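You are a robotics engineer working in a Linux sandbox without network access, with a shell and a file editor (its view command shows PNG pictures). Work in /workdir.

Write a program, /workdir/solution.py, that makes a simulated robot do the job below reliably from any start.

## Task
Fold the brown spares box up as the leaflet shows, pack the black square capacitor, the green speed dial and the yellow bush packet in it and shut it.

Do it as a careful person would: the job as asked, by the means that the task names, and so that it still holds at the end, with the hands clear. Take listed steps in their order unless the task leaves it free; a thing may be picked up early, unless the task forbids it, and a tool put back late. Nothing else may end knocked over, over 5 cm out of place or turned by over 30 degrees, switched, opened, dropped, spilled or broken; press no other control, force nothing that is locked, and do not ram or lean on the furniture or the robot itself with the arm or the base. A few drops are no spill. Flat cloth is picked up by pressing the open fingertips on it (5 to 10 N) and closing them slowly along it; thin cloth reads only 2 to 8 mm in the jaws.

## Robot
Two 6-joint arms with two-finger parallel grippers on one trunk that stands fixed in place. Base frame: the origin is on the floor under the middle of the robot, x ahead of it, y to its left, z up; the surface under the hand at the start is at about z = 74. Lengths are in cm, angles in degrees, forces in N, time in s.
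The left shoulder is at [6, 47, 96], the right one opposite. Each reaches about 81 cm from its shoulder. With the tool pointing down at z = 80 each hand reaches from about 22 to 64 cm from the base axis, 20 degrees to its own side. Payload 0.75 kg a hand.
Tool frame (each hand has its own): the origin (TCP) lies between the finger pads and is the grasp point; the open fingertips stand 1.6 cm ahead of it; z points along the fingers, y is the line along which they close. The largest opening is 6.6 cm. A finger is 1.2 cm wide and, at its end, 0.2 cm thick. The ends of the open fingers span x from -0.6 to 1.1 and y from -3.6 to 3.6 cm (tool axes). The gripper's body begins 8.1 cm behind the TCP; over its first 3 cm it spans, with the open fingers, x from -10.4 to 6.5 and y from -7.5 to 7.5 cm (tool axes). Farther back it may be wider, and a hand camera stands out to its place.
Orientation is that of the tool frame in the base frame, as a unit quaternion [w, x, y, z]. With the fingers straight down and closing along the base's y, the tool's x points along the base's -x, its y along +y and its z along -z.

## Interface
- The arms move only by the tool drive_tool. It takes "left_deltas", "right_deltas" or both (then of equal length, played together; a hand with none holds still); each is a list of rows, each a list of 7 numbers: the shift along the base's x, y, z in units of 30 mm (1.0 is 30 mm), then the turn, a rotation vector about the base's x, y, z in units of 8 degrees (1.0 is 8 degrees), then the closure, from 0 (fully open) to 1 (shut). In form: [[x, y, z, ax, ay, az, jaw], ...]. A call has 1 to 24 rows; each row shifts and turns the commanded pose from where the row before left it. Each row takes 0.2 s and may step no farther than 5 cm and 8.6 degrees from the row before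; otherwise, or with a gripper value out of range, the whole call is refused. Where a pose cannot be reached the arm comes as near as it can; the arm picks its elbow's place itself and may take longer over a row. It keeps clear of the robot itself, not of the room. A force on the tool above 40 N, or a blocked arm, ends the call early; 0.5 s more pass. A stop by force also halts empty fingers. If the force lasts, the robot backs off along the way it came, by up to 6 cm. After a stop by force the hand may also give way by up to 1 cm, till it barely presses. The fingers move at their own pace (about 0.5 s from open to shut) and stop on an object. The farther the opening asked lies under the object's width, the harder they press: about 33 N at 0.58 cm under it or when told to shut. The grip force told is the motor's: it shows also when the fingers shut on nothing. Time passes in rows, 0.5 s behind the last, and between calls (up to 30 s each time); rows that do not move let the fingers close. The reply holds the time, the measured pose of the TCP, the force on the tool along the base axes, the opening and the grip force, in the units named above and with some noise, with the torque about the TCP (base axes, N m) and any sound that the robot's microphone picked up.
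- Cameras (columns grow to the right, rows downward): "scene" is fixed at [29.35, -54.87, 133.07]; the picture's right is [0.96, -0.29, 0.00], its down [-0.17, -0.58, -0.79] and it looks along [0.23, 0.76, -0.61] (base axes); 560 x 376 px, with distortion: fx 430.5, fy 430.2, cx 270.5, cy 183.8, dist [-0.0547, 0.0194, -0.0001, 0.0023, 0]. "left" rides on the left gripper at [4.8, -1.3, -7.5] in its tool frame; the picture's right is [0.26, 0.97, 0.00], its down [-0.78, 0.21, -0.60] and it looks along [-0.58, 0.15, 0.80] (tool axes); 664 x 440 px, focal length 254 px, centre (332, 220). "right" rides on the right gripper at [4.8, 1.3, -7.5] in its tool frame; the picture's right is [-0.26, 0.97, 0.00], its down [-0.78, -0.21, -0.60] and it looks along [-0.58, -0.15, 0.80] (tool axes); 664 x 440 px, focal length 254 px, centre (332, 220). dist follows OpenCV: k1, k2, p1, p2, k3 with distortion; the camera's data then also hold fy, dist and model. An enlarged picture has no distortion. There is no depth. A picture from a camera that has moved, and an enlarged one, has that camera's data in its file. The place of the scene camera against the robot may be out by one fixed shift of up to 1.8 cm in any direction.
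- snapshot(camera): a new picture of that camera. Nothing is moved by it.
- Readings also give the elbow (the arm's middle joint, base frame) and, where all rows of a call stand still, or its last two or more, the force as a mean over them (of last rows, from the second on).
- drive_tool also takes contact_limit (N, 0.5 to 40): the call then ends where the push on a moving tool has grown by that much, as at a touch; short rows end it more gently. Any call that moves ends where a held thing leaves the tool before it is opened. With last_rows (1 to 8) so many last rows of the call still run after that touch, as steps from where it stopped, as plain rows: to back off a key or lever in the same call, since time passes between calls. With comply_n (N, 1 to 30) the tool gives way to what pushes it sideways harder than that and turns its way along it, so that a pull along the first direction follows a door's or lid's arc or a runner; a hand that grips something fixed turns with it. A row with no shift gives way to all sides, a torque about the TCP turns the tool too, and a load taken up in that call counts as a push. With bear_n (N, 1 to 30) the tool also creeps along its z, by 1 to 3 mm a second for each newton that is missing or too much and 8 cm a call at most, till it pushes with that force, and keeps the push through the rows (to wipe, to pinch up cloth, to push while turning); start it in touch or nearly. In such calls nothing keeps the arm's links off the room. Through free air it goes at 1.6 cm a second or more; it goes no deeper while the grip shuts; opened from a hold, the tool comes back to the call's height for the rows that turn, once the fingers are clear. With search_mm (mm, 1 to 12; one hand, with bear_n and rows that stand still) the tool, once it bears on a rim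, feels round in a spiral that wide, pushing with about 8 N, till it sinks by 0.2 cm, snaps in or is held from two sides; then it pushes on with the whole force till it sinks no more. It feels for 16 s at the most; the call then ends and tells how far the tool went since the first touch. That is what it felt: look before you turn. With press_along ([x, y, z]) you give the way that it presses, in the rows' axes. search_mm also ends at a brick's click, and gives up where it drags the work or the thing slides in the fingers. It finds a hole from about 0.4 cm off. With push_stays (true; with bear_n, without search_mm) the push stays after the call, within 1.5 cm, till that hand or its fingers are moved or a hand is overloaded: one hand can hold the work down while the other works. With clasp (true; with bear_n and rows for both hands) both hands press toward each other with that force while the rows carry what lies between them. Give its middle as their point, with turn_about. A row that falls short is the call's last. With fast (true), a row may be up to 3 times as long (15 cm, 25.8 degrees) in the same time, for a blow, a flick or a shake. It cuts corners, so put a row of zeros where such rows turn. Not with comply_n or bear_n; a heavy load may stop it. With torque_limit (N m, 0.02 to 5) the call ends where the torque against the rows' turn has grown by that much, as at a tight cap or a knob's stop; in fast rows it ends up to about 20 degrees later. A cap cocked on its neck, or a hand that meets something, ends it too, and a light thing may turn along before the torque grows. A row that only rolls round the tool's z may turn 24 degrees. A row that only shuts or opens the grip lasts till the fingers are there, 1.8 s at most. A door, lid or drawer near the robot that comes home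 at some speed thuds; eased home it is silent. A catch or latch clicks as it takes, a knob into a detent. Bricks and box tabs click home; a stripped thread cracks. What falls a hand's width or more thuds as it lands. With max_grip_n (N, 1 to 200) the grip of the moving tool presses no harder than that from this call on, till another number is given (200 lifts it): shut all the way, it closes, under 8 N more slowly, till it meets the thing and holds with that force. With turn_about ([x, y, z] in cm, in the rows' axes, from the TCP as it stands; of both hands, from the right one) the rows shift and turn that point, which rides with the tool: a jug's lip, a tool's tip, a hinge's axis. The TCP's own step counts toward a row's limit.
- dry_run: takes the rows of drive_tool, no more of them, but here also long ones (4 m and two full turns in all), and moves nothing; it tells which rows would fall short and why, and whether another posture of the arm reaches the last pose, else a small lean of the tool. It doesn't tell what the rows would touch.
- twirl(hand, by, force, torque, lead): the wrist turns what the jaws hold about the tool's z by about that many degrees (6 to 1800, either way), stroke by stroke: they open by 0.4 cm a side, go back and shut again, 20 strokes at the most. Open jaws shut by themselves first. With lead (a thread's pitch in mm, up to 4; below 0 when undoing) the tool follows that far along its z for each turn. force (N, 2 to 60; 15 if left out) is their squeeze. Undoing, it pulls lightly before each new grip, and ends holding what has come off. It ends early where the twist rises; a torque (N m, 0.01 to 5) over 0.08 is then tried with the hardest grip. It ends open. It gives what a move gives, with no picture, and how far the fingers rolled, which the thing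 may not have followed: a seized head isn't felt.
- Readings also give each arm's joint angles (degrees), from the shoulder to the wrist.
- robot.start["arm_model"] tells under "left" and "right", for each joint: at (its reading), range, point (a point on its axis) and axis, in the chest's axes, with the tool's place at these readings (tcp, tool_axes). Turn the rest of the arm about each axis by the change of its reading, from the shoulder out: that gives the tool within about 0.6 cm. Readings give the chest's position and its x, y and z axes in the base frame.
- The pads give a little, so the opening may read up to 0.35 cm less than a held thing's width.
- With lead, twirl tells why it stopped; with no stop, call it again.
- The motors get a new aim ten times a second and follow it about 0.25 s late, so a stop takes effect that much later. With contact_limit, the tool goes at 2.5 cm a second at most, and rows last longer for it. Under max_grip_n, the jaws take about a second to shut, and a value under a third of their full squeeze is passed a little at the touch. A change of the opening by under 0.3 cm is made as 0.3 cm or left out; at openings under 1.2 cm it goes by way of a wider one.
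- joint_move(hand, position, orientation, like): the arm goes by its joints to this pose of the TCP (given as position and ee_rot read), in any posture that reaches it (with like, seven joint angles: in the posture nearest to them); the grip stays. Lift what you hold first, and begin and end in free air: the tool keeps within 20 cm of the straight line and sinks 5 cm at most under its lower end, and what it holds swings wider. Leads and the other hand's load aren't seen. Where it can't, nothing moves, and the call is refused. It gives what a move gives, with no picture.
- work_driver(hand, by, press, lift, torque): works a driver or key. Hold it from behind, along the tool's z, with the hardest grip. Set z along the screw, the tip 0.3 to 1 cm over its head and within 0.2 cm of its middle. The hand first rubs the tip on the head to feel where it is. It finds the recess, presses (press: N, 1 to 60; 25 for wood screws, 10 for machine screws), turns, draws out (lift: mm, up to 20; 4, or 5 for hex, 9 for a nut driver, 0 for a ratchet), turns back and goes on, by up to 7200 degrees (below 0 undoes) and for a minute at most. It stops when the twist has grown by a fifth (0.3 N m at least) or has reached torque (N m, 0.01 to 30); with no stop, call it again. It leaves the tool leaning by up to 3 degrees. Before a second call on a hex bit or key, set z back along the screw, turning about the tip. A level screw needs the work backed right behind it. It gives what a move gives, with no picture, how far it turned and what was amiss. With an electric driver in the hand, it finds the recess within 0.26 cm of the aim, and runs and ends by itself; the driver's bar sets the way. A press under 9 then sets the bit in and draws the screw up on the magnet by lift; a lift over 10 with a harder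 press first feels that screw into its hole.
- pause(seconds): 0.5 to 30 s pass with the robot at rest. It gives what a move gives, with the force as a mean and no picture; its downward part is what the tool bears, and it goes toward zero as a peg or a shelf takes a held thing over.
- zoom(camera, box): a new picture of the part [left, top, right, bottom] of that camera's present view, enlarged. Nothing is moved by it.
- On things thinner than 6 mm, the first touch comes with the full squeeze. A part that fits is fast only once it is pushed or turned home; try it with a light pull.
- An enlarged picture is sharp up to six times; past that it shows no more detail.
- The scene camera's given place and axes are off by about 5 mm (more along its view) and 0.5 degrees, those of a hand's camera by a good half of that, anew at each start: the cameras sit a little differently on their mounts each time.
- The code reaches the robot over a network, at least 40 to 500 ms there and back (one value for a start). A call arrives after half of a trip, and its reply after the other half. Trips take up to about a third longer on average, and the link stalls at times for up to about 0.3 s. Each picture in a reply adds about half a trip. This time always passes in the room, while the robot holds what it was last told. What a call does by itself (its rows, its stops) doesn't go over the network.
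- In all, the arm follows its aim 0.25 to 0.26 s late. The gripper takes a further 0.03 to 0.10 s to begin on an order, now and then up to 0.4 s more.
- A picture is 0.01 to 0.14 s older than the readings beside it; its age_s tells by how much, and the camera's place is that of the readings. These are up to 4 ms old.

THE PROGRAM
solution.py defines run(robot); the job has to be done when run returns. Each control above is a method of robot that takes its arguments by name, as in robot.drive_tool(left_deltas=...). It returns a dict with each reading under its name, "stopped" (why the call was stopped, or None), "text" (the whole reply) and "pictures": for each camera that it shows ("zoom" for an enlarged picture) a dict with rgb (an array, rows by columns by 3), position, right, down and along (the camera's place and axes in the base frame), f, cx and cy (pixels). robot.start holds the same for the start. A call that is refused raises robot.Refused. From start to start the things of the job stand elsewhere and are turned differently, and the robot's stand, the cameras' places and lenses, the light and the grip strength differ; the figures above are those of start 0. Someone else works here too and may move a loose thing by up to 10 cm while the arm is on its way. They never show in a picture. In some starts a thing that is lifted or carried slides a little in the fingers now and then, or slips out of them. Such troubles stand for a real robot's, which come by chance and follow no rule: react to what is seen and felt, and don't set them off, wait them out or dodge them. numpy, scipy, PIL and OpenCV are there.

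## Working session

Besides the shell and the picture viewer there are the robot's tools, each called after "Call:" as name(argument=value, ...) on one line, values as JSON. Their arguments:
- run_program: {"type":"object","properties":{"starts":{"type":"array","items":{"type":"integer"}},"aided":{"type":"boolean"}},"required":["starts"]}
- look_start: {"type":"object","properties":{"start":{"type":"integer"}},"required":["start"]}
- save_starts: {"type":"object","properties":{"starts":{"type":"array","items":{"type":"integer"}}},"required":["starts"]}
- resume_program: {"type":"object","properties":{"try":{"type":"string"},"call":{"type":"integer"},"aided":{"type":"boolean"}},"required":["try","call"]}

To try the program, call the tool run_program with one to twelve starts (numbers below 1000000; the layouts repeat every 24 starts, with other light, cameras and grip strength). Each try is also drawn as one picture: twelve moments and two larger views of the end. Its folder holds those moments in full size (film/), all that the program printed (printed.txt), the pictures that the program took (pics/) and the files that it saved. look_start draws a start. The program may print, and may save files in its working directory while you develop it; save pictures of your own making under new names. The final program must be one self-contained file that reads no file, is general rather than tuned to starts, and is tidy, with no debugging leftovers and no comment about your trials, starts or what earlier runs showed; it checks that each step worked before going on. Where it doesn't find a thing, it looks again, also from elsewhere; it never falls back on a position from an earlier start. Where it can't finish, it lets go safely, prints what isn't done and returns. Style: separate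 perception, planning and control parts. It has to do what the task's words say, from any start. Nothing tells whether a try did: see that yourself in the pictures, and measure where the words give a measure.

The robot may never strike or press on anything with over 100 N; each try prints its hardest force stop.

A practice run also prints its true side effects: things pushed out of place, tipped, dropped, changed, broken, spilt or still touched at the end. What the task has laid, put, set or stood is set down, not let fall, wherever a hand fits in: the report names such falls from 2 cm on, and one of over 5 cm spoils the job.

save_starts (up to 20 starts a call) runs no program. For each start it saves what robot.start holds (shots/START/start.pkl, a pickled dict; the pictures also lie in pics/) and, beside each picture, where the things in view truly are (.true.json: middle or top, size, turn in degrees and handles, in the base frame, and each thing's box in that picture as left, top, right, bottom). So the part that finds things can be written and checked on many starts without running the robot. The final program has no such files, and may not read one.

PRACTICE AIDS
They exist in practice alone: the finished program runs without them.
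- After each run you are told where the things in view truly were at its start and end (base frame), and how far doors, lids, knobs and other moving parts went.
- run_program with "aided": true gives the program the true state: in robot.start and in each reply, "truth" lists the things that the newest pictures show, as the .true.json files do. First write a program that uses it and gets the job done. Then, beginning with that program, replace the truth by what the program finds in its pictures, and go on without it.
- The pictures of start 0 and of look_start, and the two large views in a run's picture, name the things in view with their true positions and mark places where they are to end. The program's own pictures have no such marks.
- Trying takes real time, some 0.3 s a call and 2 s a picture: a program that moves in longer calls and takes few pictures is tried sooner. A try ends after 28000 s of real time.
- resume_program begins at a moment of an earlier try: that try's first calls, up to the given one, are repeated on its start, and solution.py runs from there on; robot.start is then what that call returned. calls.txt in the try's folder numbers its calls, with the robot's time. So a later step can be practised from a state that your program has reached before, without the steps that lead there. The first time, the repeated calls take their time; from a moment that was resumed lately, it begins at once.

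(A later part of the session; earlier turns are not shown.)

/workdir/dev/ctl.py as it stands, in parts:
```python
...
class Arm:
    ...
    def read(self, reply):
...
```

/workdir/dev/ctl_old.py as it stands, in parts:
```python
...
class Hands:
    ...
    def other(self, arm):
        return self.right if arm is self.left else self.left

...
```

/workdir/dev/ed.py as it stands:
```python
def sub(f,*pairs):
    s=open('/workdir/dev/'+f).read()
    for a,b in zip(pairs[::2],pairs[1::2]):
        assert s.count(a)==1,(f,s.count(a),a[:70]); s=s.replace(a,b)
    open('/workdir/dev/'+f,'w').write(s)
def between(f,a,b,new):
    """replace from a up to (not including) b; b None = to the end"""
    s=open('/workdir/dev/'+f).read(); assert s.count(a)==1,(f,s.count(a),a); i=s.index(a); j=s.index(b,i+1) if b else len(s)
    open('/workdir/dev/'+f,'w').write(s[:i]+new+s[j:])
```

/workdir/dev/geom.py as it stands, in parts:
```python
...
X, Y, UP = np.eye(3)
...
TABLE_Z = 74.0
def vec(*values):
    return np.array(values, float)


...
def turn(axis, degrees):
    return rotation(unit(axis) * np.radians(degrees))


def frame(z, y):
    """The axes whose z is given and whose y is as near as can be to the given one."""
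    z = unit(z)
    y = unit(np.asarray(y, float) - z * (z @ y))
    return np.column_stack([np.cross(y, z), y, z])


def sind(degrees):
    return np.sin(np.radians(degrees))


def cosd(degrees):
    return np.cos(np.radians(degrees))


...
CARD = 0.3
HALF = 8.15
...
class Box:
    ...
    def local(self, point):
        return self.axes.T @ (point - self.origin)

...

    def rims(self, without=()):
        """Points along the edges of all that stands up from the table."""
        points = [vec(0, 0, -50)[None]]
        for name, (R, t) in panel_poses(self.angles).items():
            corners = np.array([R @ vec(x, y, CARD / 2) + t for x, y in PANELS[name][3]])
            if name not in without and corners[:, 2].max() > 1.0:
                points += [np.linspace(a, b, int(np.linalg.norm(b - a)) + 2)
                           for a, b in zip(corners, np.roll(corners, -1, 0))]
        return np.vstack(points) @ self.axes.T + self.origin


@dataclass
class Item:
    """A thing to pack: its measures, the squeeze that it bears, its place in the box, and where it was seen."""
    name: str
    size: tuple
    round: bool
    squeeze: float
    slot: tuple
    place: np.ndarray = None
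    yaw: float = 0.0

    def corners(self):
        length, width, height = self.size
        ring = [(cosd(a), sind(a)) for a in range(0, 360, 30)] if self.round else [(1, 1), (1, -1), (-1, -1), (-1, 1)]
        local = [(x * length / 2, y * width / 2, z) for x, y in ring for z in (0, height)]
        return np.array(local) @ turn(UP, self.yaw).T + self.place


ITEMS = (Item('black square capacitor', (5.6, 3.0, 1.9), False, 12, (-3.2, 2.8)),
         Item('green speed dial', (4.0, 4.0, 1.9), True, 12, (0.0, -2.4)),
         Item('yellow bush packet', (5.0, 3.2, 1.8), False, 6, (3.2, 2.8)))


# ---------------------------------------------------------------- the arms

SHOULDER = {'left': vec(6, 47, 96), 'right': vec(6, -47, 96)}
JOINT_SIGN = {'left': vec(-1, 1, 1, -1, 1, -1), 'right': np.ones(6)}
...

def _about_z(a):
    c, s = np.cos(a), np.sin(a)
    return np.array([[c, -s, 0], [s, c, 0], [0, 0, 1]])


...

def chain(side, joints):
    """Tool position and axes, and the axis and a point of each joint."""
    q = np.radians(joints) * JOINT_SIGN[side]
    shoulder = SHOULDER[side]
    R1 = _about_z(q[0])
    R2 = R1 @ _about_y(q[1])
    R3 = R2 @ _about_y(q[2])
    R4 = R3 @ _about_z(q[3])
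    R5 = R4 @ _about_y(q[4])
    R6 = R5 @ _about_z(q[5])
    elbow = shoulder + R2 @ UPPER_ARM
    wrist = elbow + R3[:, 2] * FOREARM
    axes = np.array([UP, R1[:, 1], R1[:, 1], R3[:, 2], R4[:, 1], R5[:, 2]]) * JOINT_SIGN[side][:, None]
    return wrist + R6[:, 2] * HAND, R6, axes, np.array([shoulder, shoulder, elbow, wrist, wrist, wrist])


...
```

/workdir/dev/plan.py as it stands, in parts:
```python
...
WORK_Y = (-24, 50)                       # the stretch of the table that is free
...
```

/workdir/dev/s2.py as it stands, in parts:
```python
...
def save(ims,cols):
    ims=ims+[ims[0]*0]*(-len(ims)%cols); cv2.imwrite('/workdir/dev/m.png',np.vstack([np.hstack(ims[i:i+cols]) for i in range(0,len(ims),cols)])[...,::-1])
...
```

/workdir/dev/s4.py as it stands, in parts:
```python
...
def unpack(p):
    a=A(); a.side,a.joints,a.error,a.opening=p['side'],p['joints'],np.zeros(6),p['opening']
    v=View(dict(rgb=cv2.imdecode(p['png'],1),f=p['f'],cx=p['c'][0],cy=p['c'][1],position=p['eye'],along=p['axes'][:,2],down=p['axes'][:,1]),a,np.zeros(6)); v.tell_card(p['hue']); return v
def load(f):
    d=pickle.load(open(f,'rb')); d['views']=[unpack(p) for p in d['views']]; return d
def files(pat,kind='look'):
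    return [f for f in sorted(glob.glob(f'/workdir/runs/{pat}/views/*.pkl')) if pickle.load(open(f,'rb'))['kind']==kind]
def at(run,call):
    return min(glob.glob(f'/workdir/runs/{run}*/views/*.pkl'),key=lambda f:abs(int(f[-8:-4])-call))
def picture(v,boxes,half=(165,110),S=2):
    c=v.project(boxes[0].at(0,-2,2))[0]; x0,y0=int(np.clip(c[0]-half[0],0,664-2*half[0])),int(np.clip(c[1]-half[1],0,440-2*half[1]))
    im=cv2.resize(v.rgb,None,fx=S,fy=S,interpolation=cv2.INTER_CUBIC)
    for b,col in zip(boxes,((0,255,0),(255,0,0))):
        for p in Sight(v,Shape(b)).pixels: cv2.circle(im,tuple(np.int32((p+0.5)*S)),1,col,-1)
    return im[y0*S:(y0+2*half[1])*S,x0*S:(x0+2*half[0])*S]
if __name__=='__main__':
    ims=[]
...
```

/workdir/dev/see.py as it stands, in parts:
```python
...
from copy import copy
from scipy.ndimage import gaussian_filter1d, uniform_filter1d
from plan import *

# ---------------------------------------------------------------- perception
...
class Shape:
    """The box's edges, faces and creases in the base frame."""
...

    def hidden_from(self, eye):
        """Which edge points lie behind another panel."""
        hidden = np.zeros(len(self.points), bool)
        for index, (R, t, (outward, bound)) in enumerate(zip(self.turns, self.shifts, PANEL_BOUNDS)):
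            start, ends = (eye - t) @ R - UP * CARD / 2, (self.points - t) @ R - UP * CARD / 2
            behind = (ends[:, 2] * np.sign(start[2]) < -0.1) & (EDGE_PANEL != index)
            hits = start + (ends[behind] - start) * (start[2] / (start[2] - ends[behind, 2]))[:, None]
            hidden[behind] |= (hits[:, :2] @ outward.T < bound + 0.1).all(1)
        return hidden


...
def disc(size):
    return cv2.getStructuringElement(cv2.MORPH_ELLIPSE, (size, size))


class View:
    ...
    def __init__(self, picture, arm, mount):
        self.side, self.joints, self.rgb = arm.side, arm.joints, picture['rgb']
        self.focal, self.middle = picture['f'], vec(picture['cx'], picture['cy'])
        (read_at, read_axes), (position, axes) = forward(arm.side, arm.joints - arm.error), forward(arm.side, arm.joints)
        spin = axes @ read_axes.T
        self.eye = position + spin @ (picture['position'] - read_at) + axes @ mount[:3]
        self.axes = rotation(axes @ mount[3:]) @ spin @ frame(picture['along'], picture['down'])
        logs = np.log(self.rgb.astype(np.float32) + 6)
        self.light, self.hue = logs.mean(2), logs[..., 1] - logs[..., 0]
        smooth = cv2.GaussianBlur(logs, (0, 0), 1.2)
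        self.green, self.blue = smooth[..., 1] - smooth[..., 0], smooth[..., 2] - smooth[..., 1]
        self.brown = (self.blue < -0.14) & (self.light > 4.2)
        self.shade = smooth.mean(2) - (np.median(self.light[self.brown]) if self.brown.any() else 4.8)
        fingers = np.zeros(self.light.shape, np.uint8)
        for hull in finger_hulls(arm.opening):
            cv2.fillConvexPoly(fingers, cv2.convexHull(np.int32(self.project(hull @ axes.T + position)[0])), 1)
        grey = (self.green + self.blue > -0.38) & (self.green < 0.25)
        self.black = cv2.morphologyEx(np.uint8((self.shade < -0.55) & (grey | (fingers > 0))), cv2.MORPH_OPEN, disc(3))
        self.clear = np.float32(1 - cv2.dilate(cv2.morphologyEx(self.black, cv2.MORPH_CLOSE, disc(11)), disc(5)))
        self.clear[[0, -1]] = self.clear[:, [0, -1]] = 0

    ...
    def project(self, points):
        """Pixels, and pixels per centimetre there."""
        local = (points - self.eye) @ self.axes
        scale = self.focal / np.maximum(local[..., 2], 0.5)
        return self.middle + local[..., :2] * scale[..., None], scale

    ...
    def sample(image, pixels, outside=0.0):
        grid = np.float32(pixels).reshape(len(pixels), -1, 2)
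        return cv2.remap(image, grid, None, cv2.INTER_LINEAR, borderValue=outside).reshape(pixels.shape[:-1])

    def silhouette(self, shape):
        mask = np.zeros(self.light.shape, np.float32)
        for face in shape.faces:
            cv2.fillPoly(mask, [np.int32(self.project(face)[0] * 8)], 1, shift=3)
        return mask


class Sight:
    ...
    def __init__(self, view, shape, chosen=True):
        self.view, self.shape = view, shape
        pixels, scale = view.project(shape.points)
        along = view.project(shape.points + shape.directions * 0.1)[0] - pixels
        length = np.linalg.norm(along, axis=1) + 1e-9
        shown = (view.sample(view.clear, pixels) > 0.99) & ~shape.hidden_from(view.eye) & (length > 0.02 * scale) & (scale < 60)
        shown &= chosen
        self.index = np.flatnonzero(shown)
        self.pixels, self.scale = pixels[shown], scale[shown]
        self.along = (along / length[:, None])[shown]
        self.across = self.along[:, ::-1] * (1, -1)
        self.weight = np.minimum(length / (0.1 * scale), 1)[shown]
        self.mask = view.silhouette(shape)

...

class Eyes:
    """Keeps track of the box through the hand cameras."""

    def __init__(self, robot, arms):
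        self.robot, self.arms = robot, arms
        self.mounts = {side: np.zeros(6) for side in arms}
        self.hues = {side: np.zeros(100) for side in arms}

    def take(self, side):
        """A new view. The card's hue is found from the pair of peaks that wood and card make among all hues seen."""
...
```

```bash
cd /workdir/dev; cat > s6.py <<'EOF'
from s4 import *
N=('black square capacitor','green speed dial','yellow bush packet')
best={n:[] for n in N}
for f in glob.glob('/workdir/runs/07[34]*/views/*.pkl'):
    d=pickle.load(open(f,'rb'))
    for n in N:
        if n not in d['live']: continue
        t=d['T'][n]; c=vec(*t['centre'])+(d['est'].origin-vec(*d['T']['brown spares box']['centre'][:2],74))
        for k,p in enumerate(d['views']):
            l=(c-p['eye'])@p['axes']
            px=p['c']+l[:2]*p['f']/l[2]
            if l[2]>0 and 60<px[0]<600 and 50<px[1]<250: best[n].append((np.linalg.norm(l),f,k,px,c,t['yaw']))
ims=[]
for n in N:
    used=[]
    for dist,f,k,px,c,yaw in sorted(best[n],key=lambda x:x[0]):
        key=(f.split('/')[3],k,round(dist/3))
        if key in used: continue
        v=unpack(pickle.load(open(f,'rb'))['views'][k]); 
        r=int(4.2*v.project(c)[1]); x,y=np.int32(px); im=v.rgb[max(0,y-r):y+r,max(0,x-r):x+r]
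        if im.shape[0]!=im.shape[1] or (v.shade[y-r:y+r,x-r:x+r]<-0.55).mean()>0.45: continue
        used.append(key); S=220/im.shape[0]; im=cv2.resize(im,(220,220),interpolation=cv2.INTER_CUBIC)
        L,W,H=pickle.load(open(f,'rb'))['T'][n]['size']
        for a in (1,-1):
            for b in (1,-1):
                for z in (1,-1):
                    q=(v.project(c+turn(UP,yaw)@vec(a*L,b*W,z*H)/2)[0]-(x-r,y-r)+0.5)*S; cv2.circle(im,tuple(np.int32(q)),2,(255,0,0) if a>0 else (0,0,255),-1)
        ims.append(im)
        if len(used)==6: break
    ims+=[np.zeros((220,220,3),np.uint8)]*(6-len(used))
save(ims,6)
EOF
python s6.py
```

```text
(no output)
```

View /workdir/dev/m.png

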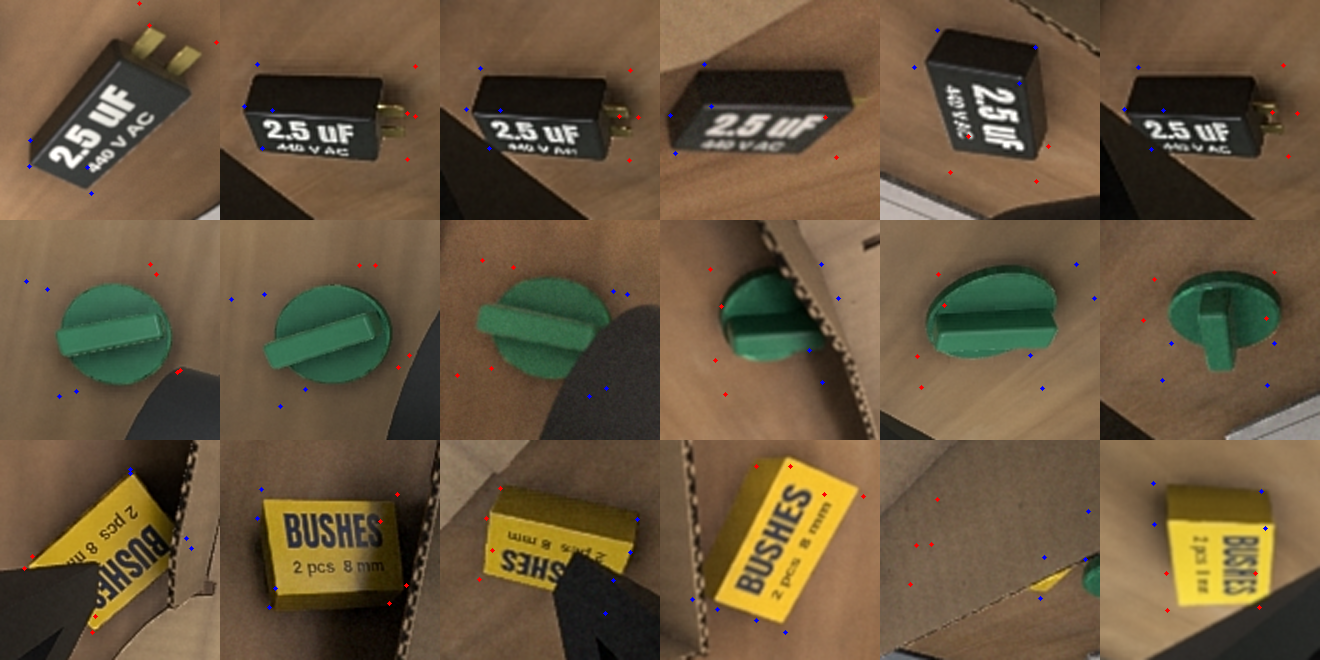

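```bash
cd /workdir/dev; cat > e.py <<'EOF'
from ed import *
between('geom.py','@dataclass\nclass Item:','# ---------------------------------------------------------------- the arms','''@dataclass
class Item:
    """A thing to pack: a block to grip, perhaps on a round foot; the squeeze that it bears; and where it was seen."""
    name: str
    colour: str
    size: tuple
    foot: float
    squeeze: float
    place: np.ndarray = None
    yaw: float = 0.0

    def parts(self):
        """The corners of its convex parts."""
        length, width, height = self.size
        parts = [[(x * length / 2, y * width / 2, z) for z in (height, 0) for x, y in ((1, 1), (-1, 1), (-1, -1), (1, -1))]]
        if self.foot:
            parts.append([(self.foot * cosd(a), self.foot * sind(a), z) for z in (0.4, 0) for a in range(0, 360, 24)])
        return [np.array(part) @ _about_z(np.radians(self.yaw)).T + self.place for part in parts]


ITEMS = (Item('black square capacitor', 'black', (4.8, 3.0, 1.9), 0.0, 14),
         Item('green speed dial', 'green', (3.7, 0.9, 1.9), 2.0, 14),
         Item('yellow bush packet', 'yellow', (5.0, 3.2, 1.8), 0.0, 7))


''')
s=open('geom.py').read()
i=s.index('def _about_z(a):'); j=s.index('def chain(')
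blk=s[i:j]; s=s[:i]+s[j:]
s=s.replace('def frame(z, y):',blk+'def frame(z, y):')
open('geom.py','w').write(s)
sub('see.py',"""        self.clear = np.float32(1 - cv2""","""        self.fingers = cv2.dilate(self.black & fingers, disc(5))
        self.clear = np.float32(1 - cv2""",
"from scipy.ndimage import gaussian_filter1d, uniform_filter1d\n","from scipy.ndimage import gaussian_filter1d, uniform_filter1d\nfrom scipy.optimize import minimize\n",
"""    def silhouette(self, shape):
        mask = np.zeros(self.light.shape, np.float32)
        for face in shape.faces:""","""    def coloured(self, colour):
        \"\"\"The pixels of this colour, judged against the browns of table and card.\"\"\"
        if colour == 'black':
            return self.black & ~self.fingers
        if colour == 'green':
            return np.uint8(self.green > self.card_hue + 0.4)
        return np.uint8((self.blue < np.median(self.blue[self.brown]) - 0.45) & (self.green > self.card_hue - 0.08))

    def silhouette(self, faces):
        mask = np.zeros(self.light.shape, np.float32)
        for face in faces:""",
"view.silhouette(shape)","view.silhouette(shape.faces)",
"""    def hidden_from(self, eye):""","""    def faces_between(self, eye, point):
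        \"\"\"The faces that have the eye on one side and the point on the other.\"\"\"
        return [face for face, R in zip(self.faces, self.turns) if ((eye - face[0]) @ R[:, 2]) * ((point - face[0]) @ R[:, 2]) < 0]

    def hidden_from(self, eye):""",
"class Eyes:\n",'''class Patch:
    """The part of a view round a spot on the table: which pixels have an item's colour, and which may hide it."""

    def __init__(self, view, item, shape):
        middle, scale = view.project(item.place + UP)
        self.view, self.zoom, self.corner = view, 8 / scale, middle - 7 * scale
        grid = np.indices((112, 112)).transpose(2, 1, 0) / self.zoom + self.corner
        self.coloured = cv2.morphologyEx(view.sample(np.float32(view.coloured(item.colour)), grid), cv2.MORPH_CLOSE, disc(13))
        screen = np.maximum(view.silhouette(shape.faces_between(view.eye, item.place + UP)), view.fingers)
        self.shown = np.maximum(1 - view.sample(screen, grid, 1.0), self.coloured)
        self.shown *= cv2.circle(np.zeros((112, 112), np.float32), (56, 56), 42, 1, -1)

    def overlap(self, item):
        """The area that the item's outline shares with its colour, and the area that the two cover together."""
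        mask = np.zeros((224, 224), np.uint8)
        for part in item.parts():
            pixels = (self.view.project(part)[0] - self.corner) * self.zoom * 2 + 0.5
            cv2.fillConvexPoly(mask, cv2.convexHull(np.int32(pixels * 8)), 255, shift=3)
        mask = cv2.resize(mask, (112, 112), interpolation=cv2.INTER_AREA) / 255
        return vec((np.minimum(mask, self.coloured) * self.shown).sum(), (np.maximum(mask, self.coloured) * self.shown).sum())


def ridge_strength(view, item):
    """How plain the long edges of the item's top are in the picture."""
    top, across = item.parts()[0][:4], turn(UP, item.yaw) @ Y
    points = np.vstack([np.linspace(top[0], top[1], 12)[2:-2], np.linspace(top[2], top[3], 12)[2:-2]])
    pixels = view.project(points[:, None] + np.linspace(-0.3, 0.3, 5)[:, None] * across)[0]
    profiles = view.sample(view.light, pixels).reshape(2, -1, 5).mean(1)
    return np.abs(np.diff(profiles)).sum() * (view.sample(np.float32(view.coloured(item.colour)), pixels).mean() > 0.5)


def fit_item(views, item, shape):
    """The item, shifted and turned till its outline matches its colour in the pictures, and how well it then does."""
    patches = [Patch(view, item, shape) for view in views]
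    posed = lambda v: replace(item, place=item.place + vec(v[0], v[1], 0), yaw=v[2] * 30)

    def mismatch(v):
        shared, covered = sum(patch.overlap(posed(v)) for patch in patches)
        return -shared / (covered + 60)

    def improved(v):
        return minimize(mismatch, v, method='Nelder-Mead', options={'initial_simplex': v + 0.5 * np.eye(4, 3), 'xatol': 0.03, 'fatol': 0.002}).x

    v = improved(vec(0, 0, item.yaw / 30))
    v = improved(min((vec(v[0], v[1], yaw) for yaw in np.arange(0, 6, 0.5)), key=mismatch))
    if item.foot:
        v = min((vec(v[0], v[1], yaw) for yaw in np.arange(0, 6, 0.2)),
                key=lambda v: mismatch(v) - 0.1 * np.mean([ridge_strength(view, posed(v)) for view in views]))
    return -mismatch(v), posed(v)


def find_item(views, item, box, middle, reach):
    """The item where the pictures show it within reach of a spot, or None."""
    cells = np.arange(-reach, reach + 0.1, 0.5)
    grid = np.stack(np.meshgrid(cells, cells, [1.0]), -1)[:, :, 0] + vec(*middle[:2], TABLE_Z)
    votes = sum(view.sample(np.float32(view.coloured(item.colour)), view.project(grid)[0]) for view in views)
    peaks = cv2.GaussianBlur(votes, (0, 0), 2.5) - cv2.GaussianBlur(votes, (0, 0), 6)
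    peaks *= (peaks == cv2.dilate(peaks, disc(11))) & (grid[..., 1] > WORK_Y[0]) & (grid[..., 1] < WORK_Y[1])
    spots = [grid.reshape(-1, 3)[k] - UP for k in np.argsort(-peaks, axis=None)[:4] if peaks.flat[k] > 0.06]
    fits = [fit_item(views, replace(item, place=spot + UP * CARD * box.covers(spot)), Shape(box)) for spot in spots]
    match, found = max(fits, key=lambda fit: fit[0], default=(0, None))
    return found if match > 0.55 else None


class Eyes:
''')
sub('geom.py','''    def rims(self, without=()):''','''    def covers(self, point, margin=0.0):
        """Whether the point is over the base, and by this margin within its walls."""
        return np.abs(self.local(point)[:2]).max() < HALF - margin

    def rims(self, without=()):''')
EOF
python e.py
cat > s7.py <<'EOF'
from s4 import *
import see
def one(f):
    d=load(f); out=[]; off=d['truth'].origin-vec(*d['T']['brown spares box']['centre'][:2],74)
    for it in ITEMS:
        t=d['T'][it.name]; c=vec(*t['centre'][:2],74)+off-(turn(UP,t['yaw'])@X*0.4 if it.colour=='black' else 0)
        seen=[]
        for v in d['views']:
            ps=np.vstack(replace(it,place=c,yaw=t['yaw']).parts()); px=v.project(ps)[0]
            scr=np.maximum(v.silhouette(Shape(d['est']).faces_between(v.eye,c+UP)),v.fingers)
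            seen.append(1-v.sample(scr,px[None],1.0).mean())
        t0=time.time(); M=[]; ff=see.fit_item
        def spy(*a): r=ff(*a); M.append(r[0]); return r
        see.fit_item=spy; e=find_item(d['views'],it,d['est'],vec(52,10),32); see.fit_item=ff
        out.append((f[18:-15]+':'+f[-8:-4],it.colour,max(seen),None if e is None else np.r_[(e.place-c)[:2],(e.yaw-t['yaw']+90)%180-90],sorted(M)[::-1]+[0,0],time.time()-t0))
    return out
if __name__=='__main__':
    F=[f for p in sys.argv[1].split(',') for f in files(p)][::int(sys.argv[2])]
    R=[r for o in Pool(2).map(one,F) for r in o]; pickle.dump(R,open('R.pkl','wb'))
    for col in ('black','green','yellow'):
        A=[r for r in R if r[1]==col]; G=[r for r in A if r[3] is not None and abs(r[3][:2]).max()<1.2]
        E=np.array([r[3] for r in G])
        print(col,len(A),'ok',len(G),'p90',np.percentile(abs(E),90,axis=0),'max',abs(E).max(0),'match',np.percentile([r[4][0] for r in G],[0,10,50]),'2nd',np.percentile([r[4][1] for r in G],[90,100]),'t%.2f'%np.mean([r[5] for r in A]))
        for r in A:
            if r[3] is None and r[2]>0.7 or r[3] is not None and abs(r[3][:2]).max()>=1.2: print('  ',r[0],'vis%.1f'%r[2],r[3],np.round(r[4][:2],2))
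EOF
time python s7.py '07[34]*' 3
```

```text
black 47 ok 12 p90 [0.32 0.6  8.  ] max [ 0.4   0.66 10.05] match [0.55 0.57 0.66] 2nd [0.59 0.6 ] t0.07
   start10:0024 vis1.0 [-41.14 -16.56  10.29] [0.69 0.27]
   start10:0130 vis1.0 None [0.36 0.34]
   start10:0230 vis1.0 None [0.48 0.3 ]
   start10:0305 vis1.0 None [0.51 0.26]
   start10:0394 vis1.0 None [0.52 0.27]
   start10:0477 vis1.0 None [0.53 0.34]
   start10:0545 vis1.0 [-26.58 -29.83 -88.03] [0.75 0.49]
   start18:0043 vis1.0 [-13.06 -36.7    1.05] [0.65 0.64]
   start18:0160 vis1.0 [-11.22 -36.67  -0.5 ] [0.74 0.64]
   start18:0491 vis1.0 None [0.52 0.49]
   start21:0024 vis0.8 [ -8.56 -53.45 -26.36] [0.58 0.54]
   start21:0148 vis1.0 None [0.33 0.24]
   start3:0042 vis1.0 [-15.47 -21.87 -37.98] [0.72 0.58]
   start3:0422 vis1.0 None [0.49 0.35]
   start3:0490 vis1.0 None [0.53 0.31]
   start3:0556 vis1.0 [-16.55 -22.29 -33.62] [0.57 0.4 ]
   start10:0110 vis1.0 None [0.53 0.27]
   start10:0212 vis1.0 None [0.25 0.25]
   start10:0297 vis0.9 [-40.96 -26.55   5.05] [0.7  0.25]
   start10:0389 vis0.9 None [0.24 0.22]
   start10:0474 vis1.0 [-41.83 -28.75 -81.97] [0.58 0.3 ]
   start3:0165 vis1.0 None [0.53 0.32]
   start3:0276 vis0.9 None [0.5  0.34]
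   start3:0359 vis1.0 None [0.46 0.28]
   start3:0452 vis1.0 None [0.47 0.41]
   start5:0026 vis1.0 None [0.39 0.28]
   start5:0158 vis1.0 [-15.72 -37.93 -71.5 ] [0.64 0.24]
   start5:0260 vis1.0 None [0.49 0.3 ]
   start5:0354 vis1.0 None [0.38 0.29]
   start5:0444 vis1.0 None [0.39 0.27]
green 47 ok 46 p90 [ 0.2   0.31 76.  ] max [ 0.52  0.39 89.  ] match [0.56 0.7  0.76] 2nd [0.  0.1] t0.08
yellow 47 ok 45 p90 [0.31 0.27 4.77] max [0.83 0.54 9.  ] match [0.55 0.69 0.77] 2nd [0. 0.] t0.02
   start5:0260 vis1.0 None [0.51 0.  ]
   start5:0444 vis1.0 None [0.55 0.  ]
real	0m6.163s
user	0m11.111s
sys	0m0.557s
```

```bash
cd /workdir/dev; cat > s8.py <<'EOF'
from s4 import *
ims=[]
for a in sys.argv[2:]:
    d=load(at(*[f(x) for f,x in zip((str,int),a.split(':'))])); it=ITEMS[int(sys.argv[1])]; off=d['truth'].origin-vec(*d['T']['brown spares box']['centre'][:2],74)
    t=d['T'][it.name]; c=vec(*t['centre'][:2],74)+off-(turn(UP,t['yaw'])@X*0.4 if it.colour=='black' else 0); it=replace(it,place=c,yaw=t['yaw'])
    for v in d['views']:
        p=Patch(v,it,Shape(d['est'])); grid=np.indices((112,112)).transpose(2,1,0)/p.zoom+p.corner
        im=cv2.resize(cv2.remap(v.rgb,np.float32(grid),None,cv2.INTER_CUBIC)[16:96,16:96],(160,160),interpolation=cv2.INTER_CUBIC)
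        m=cv2.resize(np.uint8(np.dstack([p.coloured*255,p.coloured*255,(1-p.shown)*150]))[16:96,16:96],(160,160))
        for q in np.vstack(it.parts()): cv2.circle(m,tuple(np.int32(((v.project(q)[0]-p.corner)*p.zoom-16+0.5)*2)),1,(255,0,0),-1)
        ims+=[im,m]
save(ims,8)
EOF
python s8.py 0 073_start10:130 073_start10:305 073_start21:148 074_start10:212 074_start5:260 074_start3:359 073_start18:160 074_start5:26
```

```text
(no output)
```

View /workdir/dev/m.png

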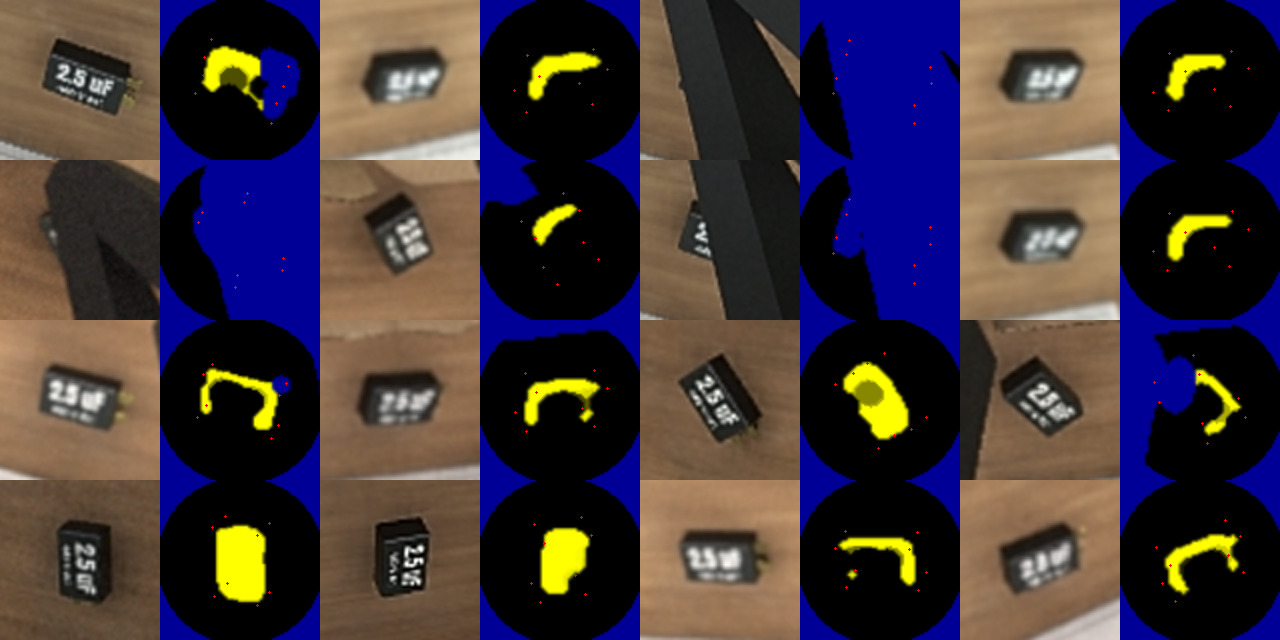

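```bash
cd /workdir/dev; cat > e.py <<'EOF'
from ed import *
between('see.py',"    def coloured(self, colour):","    def silhouette(self",'''    def coloured(self, colour):
        """The pixels of this colour, judged against the browns of table and card."""
        if colour == 'green':
            return np.float32(self.green > self.card_hue + 0.3)
        brown = np.median(self.blue[self.brown])
        if colour == 'yellow':
            return np.float32((self.blue < brown - 0.35) & (self.green > self.card_hue - 0.08))
        colourless = (self.green + self.blue > 0.6 * (self.card_hue + brown)) & (self.green < self.card_hue + 0.45)
        return np.float32((colourless & (self.shade < 0.2) | (self.black > 0)) & (self.fingers == 0))

''')
s=open('see.py').read().replace("np.float32(view.coloured(item.colour))","view.coloured(item.colour)"); open('see.py','w').write(s)
sub('see.py',"self.fingers = cv2.dilate(self.black & fingers, disc(5))","self.fingers = cv2.dilate(self.black & cv2.dilate(fingers, disc(9)), disc(7))")
EOF
python e.py; python s7.py '07[34]*' 3; python s8.py 0 073_start10:130 073_start10:305 073_start21:148 074_start10:212 074_start5:260 074_start3:359 073_start18:160 074_start5:26
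```

```text
black 47 ok 33 p90 [ 0.35  0.61 18.73] max [ 0.49  0.74 23.2 ] match [0.55 0.58 0.65] 2nd [0.51 0.54] t0.08
   start10:0024 vis1.0 [-21.94 -40.78 -84.74] [0.7  0.55]
   start10:0305 vis1.0 None [0.54 0.43]
   start18:0491 vis1.0 None [0.49 0.42]
   start3:0042 vis1.0 None [0.46 0.46]
   start10:0297 vis0.8 None [0.49 0.45]
   start10:0389 vis0.8 None [0.45 0.43]
   start3:0045 vis1.0 None [0.43 0.39]
   start5:0158 vis1.0 None [0.55 0.47]
green 47 ok 47 p90 [ 0.17  0.23 15.4 ] max [ 0.35  0.37 89.  ] match [0.55 0.74 0.83] 2nd [0.18 0.3 ] t0.08
yellow 47 ok 47 p90 [0.3  0.25 4.97] max [ 0.79  0.48 15.8 ] match [0.62 0.73 0.8 ] 2nd [0. 0.] t0.02
```

View /workdir/dev/m.png

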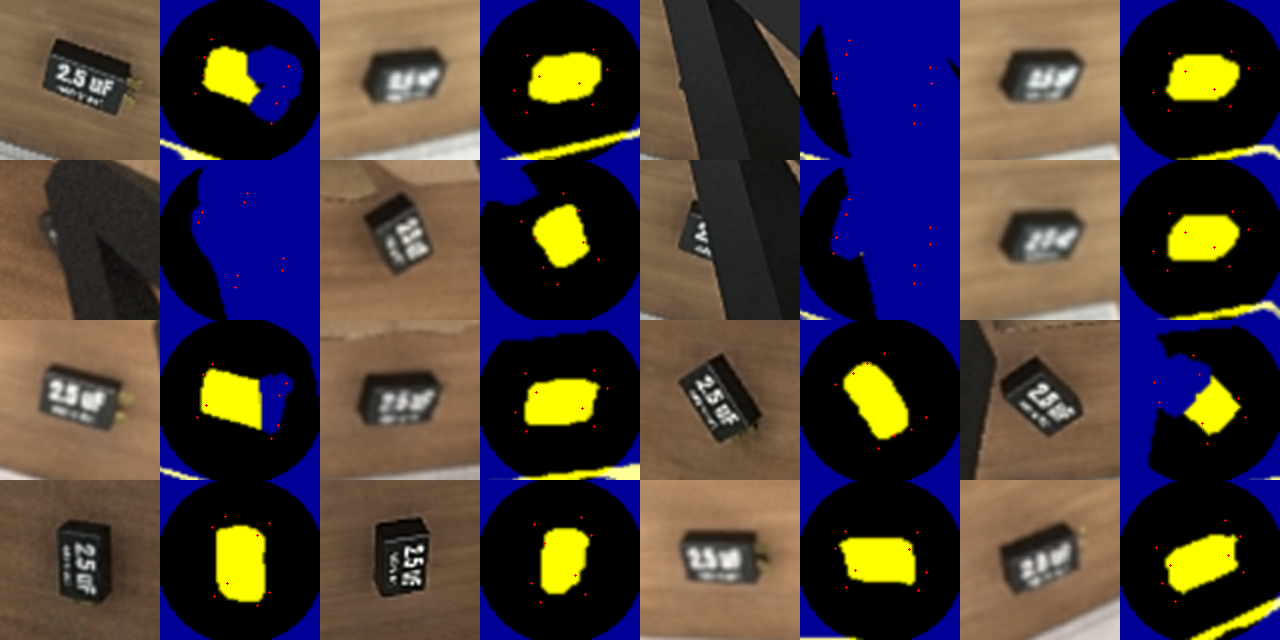

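```bash
cd /workdir/dev; cat > e.py <<'EOF'
from ed import *
sub('see.py',"        self.fingers = cv2.dilate(self.black & cv2.dilate(fingers, disc(9)), disc(7))\n","""        _, blobs = cv2.connectedComponents(self.black)
        from_outside = np.isin(blobs, np.r_[blobs[-1], blobs[:, 0], blobs[:, -1]]) * self.black
        self.fingers = cv2.dilate(from_outside & cv2.dilate(fingers, disc(15)), disc(7))
""")
EOF
python e.py; cat > s9.py <<'EOF'
from s4 import *
from scipy.optimize import minimize
F=files('07[34]*')[::3]+files('074*','glance')[::3]
for it in ITEMS:
    C=[]
    for f in F:
        d=load(f); off=d['truth'].origin-vec(*d['T']['brown spares box']['centre'][:2],74); t=d['T'][it.name]
        c=vec(*t['centre'][:2],74)+off-(turn(UP,t['yaw'])@X*0.4 if it.colour=='black' else 0); i2=replace(it,place=c,yaw=t['yaw'])
        for v in d['views']:
            p=Patch(v,i2,Shape(d['est']))
            if (p.shown[30:82,30:82].mean()>0.97): C.append((p,i2))
    S=[]
    for p,i2 in C[::max(1,len(C)//20)]:
        def m(x):
            a,b=p.overlap(replace(i2,size=(x[0],x[1],i2.size[2]) if not it.foot else (x[0],0.9,1.9),foot=x[1] if it.foot else 0,place=i2.place+turn(UP,i2.yaw)@vec(x[2],x[3],0))); return -a/b
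        x0=vec(it.size[0],it.foot or it.size[1],0,0); r=minimize(m,x0,method='Nelder-Mead',options={'initial_simplex':x0+0.4*np.eye(5,4)}); S.append(np.r_[r.x,-r.fun])
    print(it.colour,len(C),np.percentile(S,[10,50,90],axis=0).T.round(2).tolist())
EOF
python s9.py
```

```text
black 58 [[3.26, 4.08, 4.68], [1.71, 2.11, 2.69], [-0.26, 0.08, 0.31], [-0.31, -0.02, 0.49], [0.7, 0.78, 0.93]]
green 76 [[2.56, 3.14, 3.51], [1.55, 1.91, 1.99], [-0.19, 0.04, 0.15], [-0.26, -0.14, 0.34], [0.91, 0.93, 0.95]]
yellow 48 [[4.41, 4.94, 5.24], [1.63, 2.35, 3.19], [-0.2, 0.24, 0.66], [-0.27, -0.05, 0.46], [0.84, 0.91, 0.94]]
```

```bash
cd /workdir/dev; cat > e.py <<'EOF'
from ed import *
between('see.py',"    def coloured(self, colour):","    def silhouette(self",'''    def coloured(self, colour):
        """The pixels of this colour, judged against the browns of table and card, with their shaded borders."""
        brown, hue = np.median(self.blue[self.brown]), self.green - self.card_hue
        if colour == 'green':
            return np.float32(hue > 0.25)
        if colour == 'yellow':
            core = (self.blue < brown - 0.3) & (hue > -0.06)
        else:
            core = (self.green + self.blue > 0.6 * (self.card_hue + brown)) & (hue < 0.45) & (self.shade < 0.2) | (self.black > 0)
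        core = np.uint8(core & (self.fingers == 0))
        lit = cv2.morphologyEx(self.shade, cv2.MORPH_CLOSE, np.ones((25, 25))).clip(None, -0.1)
        return np.float32(core | cv2.dilate(core, disc(5)) & (self.shade < lit - 0.35) & (self.fingers == 0))

''')
sub('see.py',"        self.fingers = cv2.dilate(from_outside","        self.masks = {}\n        self.fingers = cv2.dilate(from_outside")
sub('see.py','''    def coloured(self, colour):
        """The pixels''','''    def coloured(self, colour):
        if colour not in self.masks:
            self.masks[colour] = self.pixels_of(colour)
        return self.masks[colour]

    def pixels_of(self, colour):
        """The pixels''')
EOF
python e.py; python s9.py;  python s7.py '07[34]*' 3;python s8.py 2 073_start10:130 073_start10:305 073_start21:148 074_start10:212 074_start5:260 074_start3:359 073_start18:160 074_start5:26
```

```text
black 58 [[3.65, 4.47, 4.96], [2.3, 2.57, 2.9], [-0.58, -0.05, 0.14], [-0.1, 0.15, 0.57], [0.75, 0.83, 0.94]]
green 76 [[2.83, 3.42, 3.74], [1.74, 1.97, 2.02], [-0.2, 0.05, 0.17], [-0.27, -0.13, 0.25], [0.91, 0.93, 0.95]]
yellow 48 [[4.72, 5.0, 5.23], [1.95, 2.58, 2.91], [-0.16, 0.25, 0.43], [-0.28, -0.07, 0.27], [0.82, 0.93, 0.94]]
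black 47 ok 38 p90 [0.45 0.26 7.36] max [0.54 0.36 9.85] match [0.7  0.72 0.77] 2nd [0.48 0.55] t0.08
   start10:0024 vis1.0 [-21.95 -40.79 -85.78] [0.71 0.69]
   start18:0491 vis1.0 None [0.47 0.41]
   start21:0485 vis0.1 [ 15.43 -44.9  -87.29] [0.56 0.41]
   start3:0042 vis1.0 None [0.45 0.43]
   start3:0045 vis1.0 None [0.45 0.45]
green 47 ok 47 p90 [ 0.17  0.26 17.  ] max [ 0.28  0.37 84.  ] match [0.58 0.78 0.85] 2nd [0.31 0.39] t0.15
yellow 47 ok 47 p90 [0.29 0.26 5.86] max [ 0.47  0.39 17.36] match [0.71 0.74 0.82] 2nd [0.   0.07] t0.03
```

View /workdir/dev/m.png

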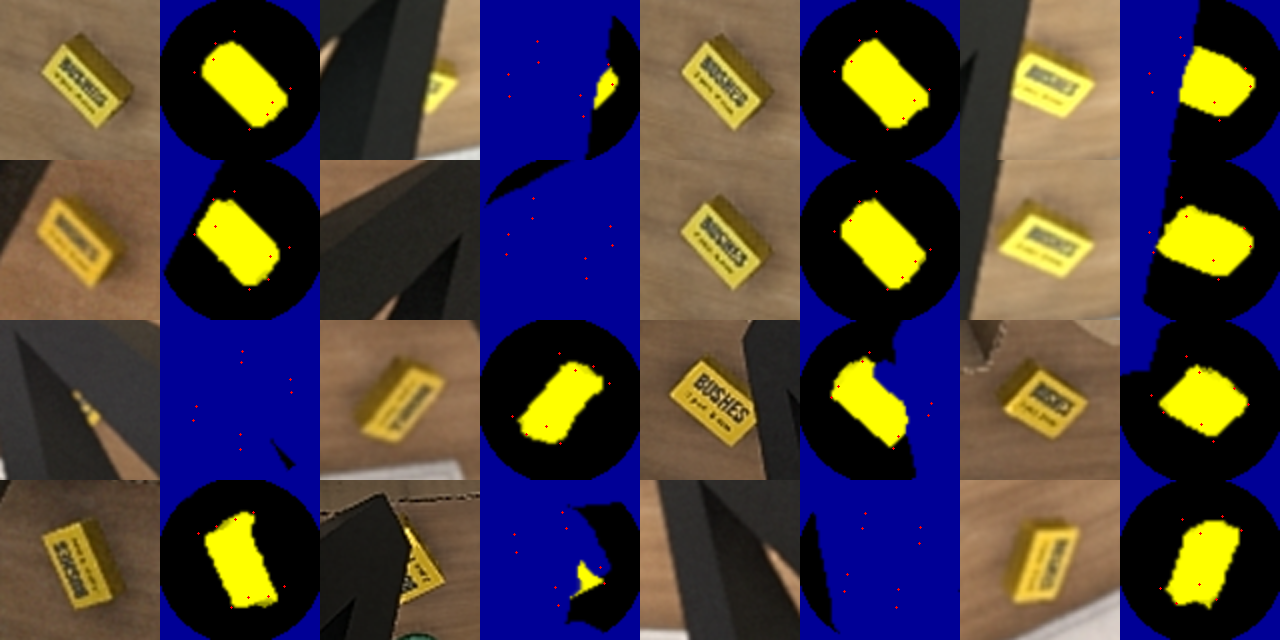

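```bash
cd /workdir/dev; cat > e.py <<'EOF'
from ed import *
between('see.py',"    votes = sum(view.sample(view.coloured","    fits = [fit_item",'''    votes = np.zeros(grid.shape[:2], np.float32)
    for view in views:
        mask = cv2.morphologyEx(np.uint8(view.sample(view.coloured(item.colour), view.project(grid)[0]) > 0.5), cv2.MORPH_OPEN, disc(3))
        _, blobs, stats, _ = cv2.connectedComponentsWithStats(mask)
        votes += mask * (stats[blobs, cv2.CC_STAT_AREA] < 240)
    peaks = cv2.GaussianBlur(votes, (0, 0), 3)
    peaks *= (peaks == cv2.dilate(peaks, disc(11))) & (grid[..., 1] > WORK_Y[0]) & (grid[..., 1] < WORK_Y[1])
    spots = [grid.reshape(-1, 3)[k] - UP for k in np.argsort(-peaks, axis=None)[:6] if peaks.flat[k] > 0.2]
''')
sub('see.py',"    return -mismatch(v), posed(v)\n","    return -mismatch(v) * min(1, max(patch.shown.mean() for patch in patches) / 0.3), posed(v)\n")
sub('geom.py',"(4.8, 3.0, 1.9), 0.0, 14","(4.7, 2.9, 1.9), 0.0, 14")
EOF
python e.py; python s7.py '07[234]*' 1
```

```text
black 153 ok 127 p90 [0.5  0.23 6.98] max [ 1.2   1.06 24.31] match [0.58 0.71 0.78] 2nd [0.55 0.86] t0.09
   start8:0024 vis1.0 None [0.48 0.36]
   start8:0048 vis1.0 [-11.42 -33.66 -86.13] [0.61 0.52]
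   start8:0070 vis1.0 [-11.45 -33.56 -86.  ] [0.56 0.47]
   start8:0166 vis1.0 [-11.57 -34.32  56.56] [0.63 0.57]
   start8:0204 vis1.0 [-11.09 -34.17  76.63] [0.61 0.59]
   start18:0472 vis1.0 None [0.49 0.34]
   start18:0491 vis1.0 None [0.46 0.28]
   start18:0516 vis1.0 None [0.53 0.4 ]
   start18:0524 vis1.0 None [0.49 0.31]
   start3:0045 vis1.0 None [0.44 0.41]
green 153 ok 150 p90 [0.21 0.27 9.1 ] max [ 1.08  0.88 77.  ] match [0.58 0.78 0.84] 2nd [0.   0.81] t0.08
yellow 153 ok 152 p90 [0.47 0.36 5.41] max [ 1.1   0.83 18.85] match [0.56 0.72 0.8 ] 2nd [0. 0.] t0.03
```

```bash
cd /workdir/dev; python - <<'EOF'
from s4 import *
ims=[]
for r,c in (('072_start8',70),('073_start18',491),('074_start3',45)):
    d=load(at(r,c))
    for v in d['views']:
        im=v.rgb.copy(); m=v.coloured('black')>0; im[m]=im[m]*0.6+vec(100,0,100); im[v.fingers>0]=im[v.fingers>0]*0.6+vec(0,60,0); ims.append(cv2.resize(im,None,fx=0.65,fy=0.65,interpolation=cv2.INTER_AREA))
save(ims,3)
EOF
```

```text
(no output)
```

View /workdir/dev/m.png

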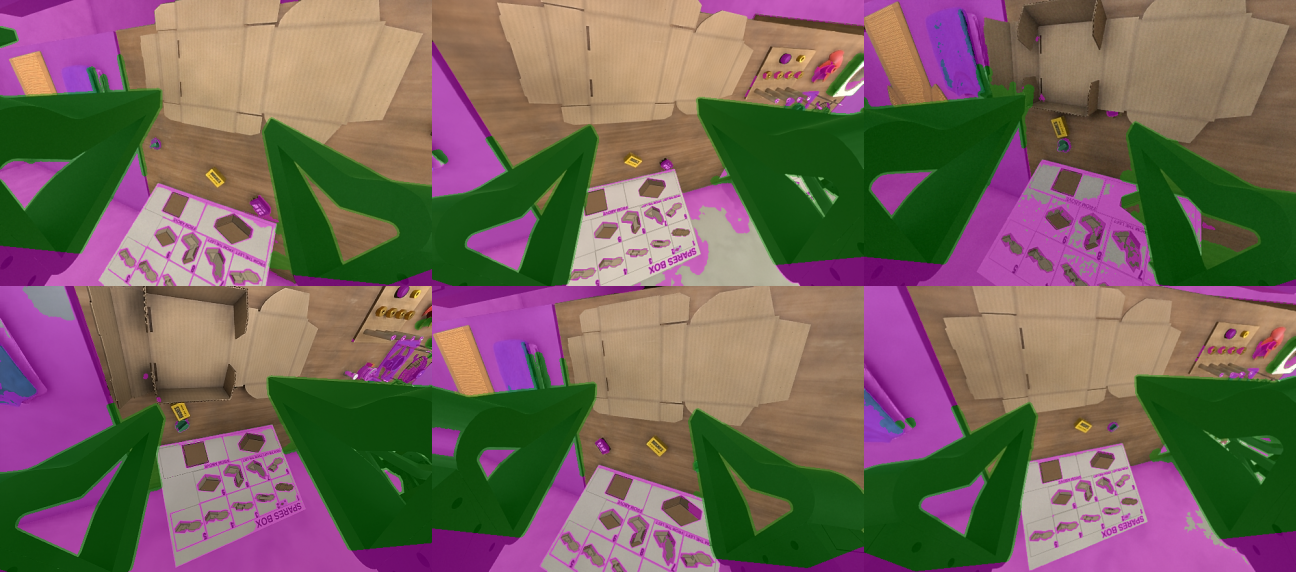

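```bash
cd /workdir/dev; cat > e.py <<'EOF'
from ed import *
sub('see.py',"""            core = (self.green + self.blue > 0.6 * (self.card_hue + brown)) & (hue < 0.45) & (self.shade < 0.2) | (self.black > 0)
""","""            core = (self.green + self.blue > 0.6 * (self.card_hue + brown)) & (self.shade < 0.2) | (self.black > 0)
            core &= cv2.dilate(np.uint8(self.green > 0.25), disc(9)) == 0
""",
"""            return np.float32(hue > 0.25)""","""            return np.float32(self.green > self.card_hue / 2 + 0.17) * (cv2.dilate(np.uint8(self.green > 0.3), disc(9)) > 0)""",
"""        brown, hue = np.median(self.blue[self.brown]), self.green - self.card_hue
""","""        brown = np.median(self.blue[self.brown])
""","(hue > -0.06)","(self.green > self.card_hue - 0.06)",
"""        mask = cv2.resize(mask, (112, 112), interpolation=cv2.INTER_AREA) / 255
        return vec((np.minimum(mask, self.coloured) * self.shown).sum(), (np.maximum(mask, self.coloured) * self.shown).sum())""",
"""        mask = cv2.resize(mask, (112, 112), interpolation=cv2.INTER_AREA)
        counted, mask = self.shown * (cv2.dilate(mask, np.ones((17, 17))) > 0), mask / 255
        return vec((np.minimum(mask, self.coloured) * counted).sum(), (np.maximum(mask, self.coloured) * counted).sum())""")
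EOF
python e.py; python s7.py '07[234]*' 1
```

```text
black 153 ok 128 p90 [0.51 0.22 7.12] max [ 1.14  1.05 25.39] match [0.61 0.78 0.81] 2nd [0.64 0.86] t0.10
   start8:0024 vis1.0 [  1.93   1.52 -36.85] [0.58 0.58]
   start8:0070 vis1.0 [ 0.72  1.29 -7.25] [0.59 0.58]
   start8:0166 vis1.0 [-46.26  12.36 -10.71] [0.65 0.64]
   start8:0204 vis1.0 [-46.49  -1.58  -7.43] [0.68 0.66]
   start18:0472 vis1.0 [13.05  6.78 76.67] [0.65 0.57]
   start18:0491 vis1.0 [20.87 13.97 63.52] [0.6  0.53]
   start18:0516 vis1.0 None [0.54 0.51]
   start18:0524 vis1.0 [ 21.97  19.03 -10.  ] [0.58 0.48]
   start21:0214 vis0.6 [ 29.51 -51.36  63.7 ] [0.62 0.53]
   start21:0235 vis0.0 [ 19.39 -47.66 -21.22] [0.56 0.  ]
   start21:0255 vis0.3 [ 19.32 -47.93 -22.68] [0.57 0.26]
   start21:0311 vis0.4 [ 21.77 -48.95  77.56] [0.56 0.  ]
   start21:0401 vis0.0 [ 22.29 -47.94 -16.63] [0.59 0.  ]
   start21:0424 vis0.1 [ 19.92 -47.45 -76.07] [0.55 0.31]
   start21:0448 vis0.5 [ 23.02 -48.61 -18.84] [0.62 0.  ]
   start21:0485 vis0.0 [ 31.14 -53.8  -12.66] [0.57 0.  ]
   start21:0537 vis0.6 [ 29.83 -53.97 -78.24] [0.56 0.  ]
   start3:0045 vis1.0 None [0.54 0.52]
green 153 ok 150 p90 [ 0.22  0.28 11.  ] max [ 1.05  0.86 83.  ] match [0.56 0.77 0.84] 2nd [0.  0.8] t0.07
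yellow 153 ok 152 p90 [0.47 0.36 5.89] max [ 1.12  0.83 18.85] match [0.56 0.72 0.81] 2nd [0. 0.] t0.03
```

```bash
cd /workdir/dev; cat > e.py <<'EOF'
from ed import *
sub('see.py',"""        self.shown *= cv2.circle(np.zeros((112, 112), np.float32), (56, 56), 42, 1, -1)
""","""        ring = cv2.circle(np.zeros((112, 112), np.uint8), (56, 56), 34, 1, 12) > 0
        self.setting = view.sample(np.float32(view.blue < np.median(view.blue[view.brown]) * 0.6), grid)[ring].mean()
""","max(patch.shown.mean() for patch in patches) / 0.3","max(patch.setting for patch in patches) / 0.7",
"match > 0.55","match > 0.58",
'''which pixels have an item's colour, and which may hide it."""''','''which pixels have an item's colour, which may hide it,
    and how much of its setting is the brown of table or card."""''')
EOF
python e.py; python s7.py '07[234]*' 1
```

```text
black 153 ok 132 p90 [0.52 0.24 7.22] max [ 1.15  1.16 27.19] match [0.6  0.77 0.8 ] 2nd [0.58 0.86] t0.11
   start8:0024 vis1.0 None [0.58 0.36]
   start18:0472 vis1.0 None [0.58 0.38]
   start18:0491 vis1.0 None [0.52 0.06]
   start18:0516 vis1.0 None [0.46 0.46]
   start18:0524 vis1.0 None [0.57 0.15]
   start3:0045 vis1.0 None [0.51 0.4 ]
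green 153 ok 149 p90 [ 0.22  0.28 11.  ] max [ 1.05  0.86 57.  ] match [0.73 0.78 0.85] 2nd [0.  0.8] t0.07
yellow 153 ok 153 p90 [0.47 0.37 6.16] max [ 1.12  0.83 21.71] match [0.69 0.73 0.81] 2nd [0. 0.] t0.03
```

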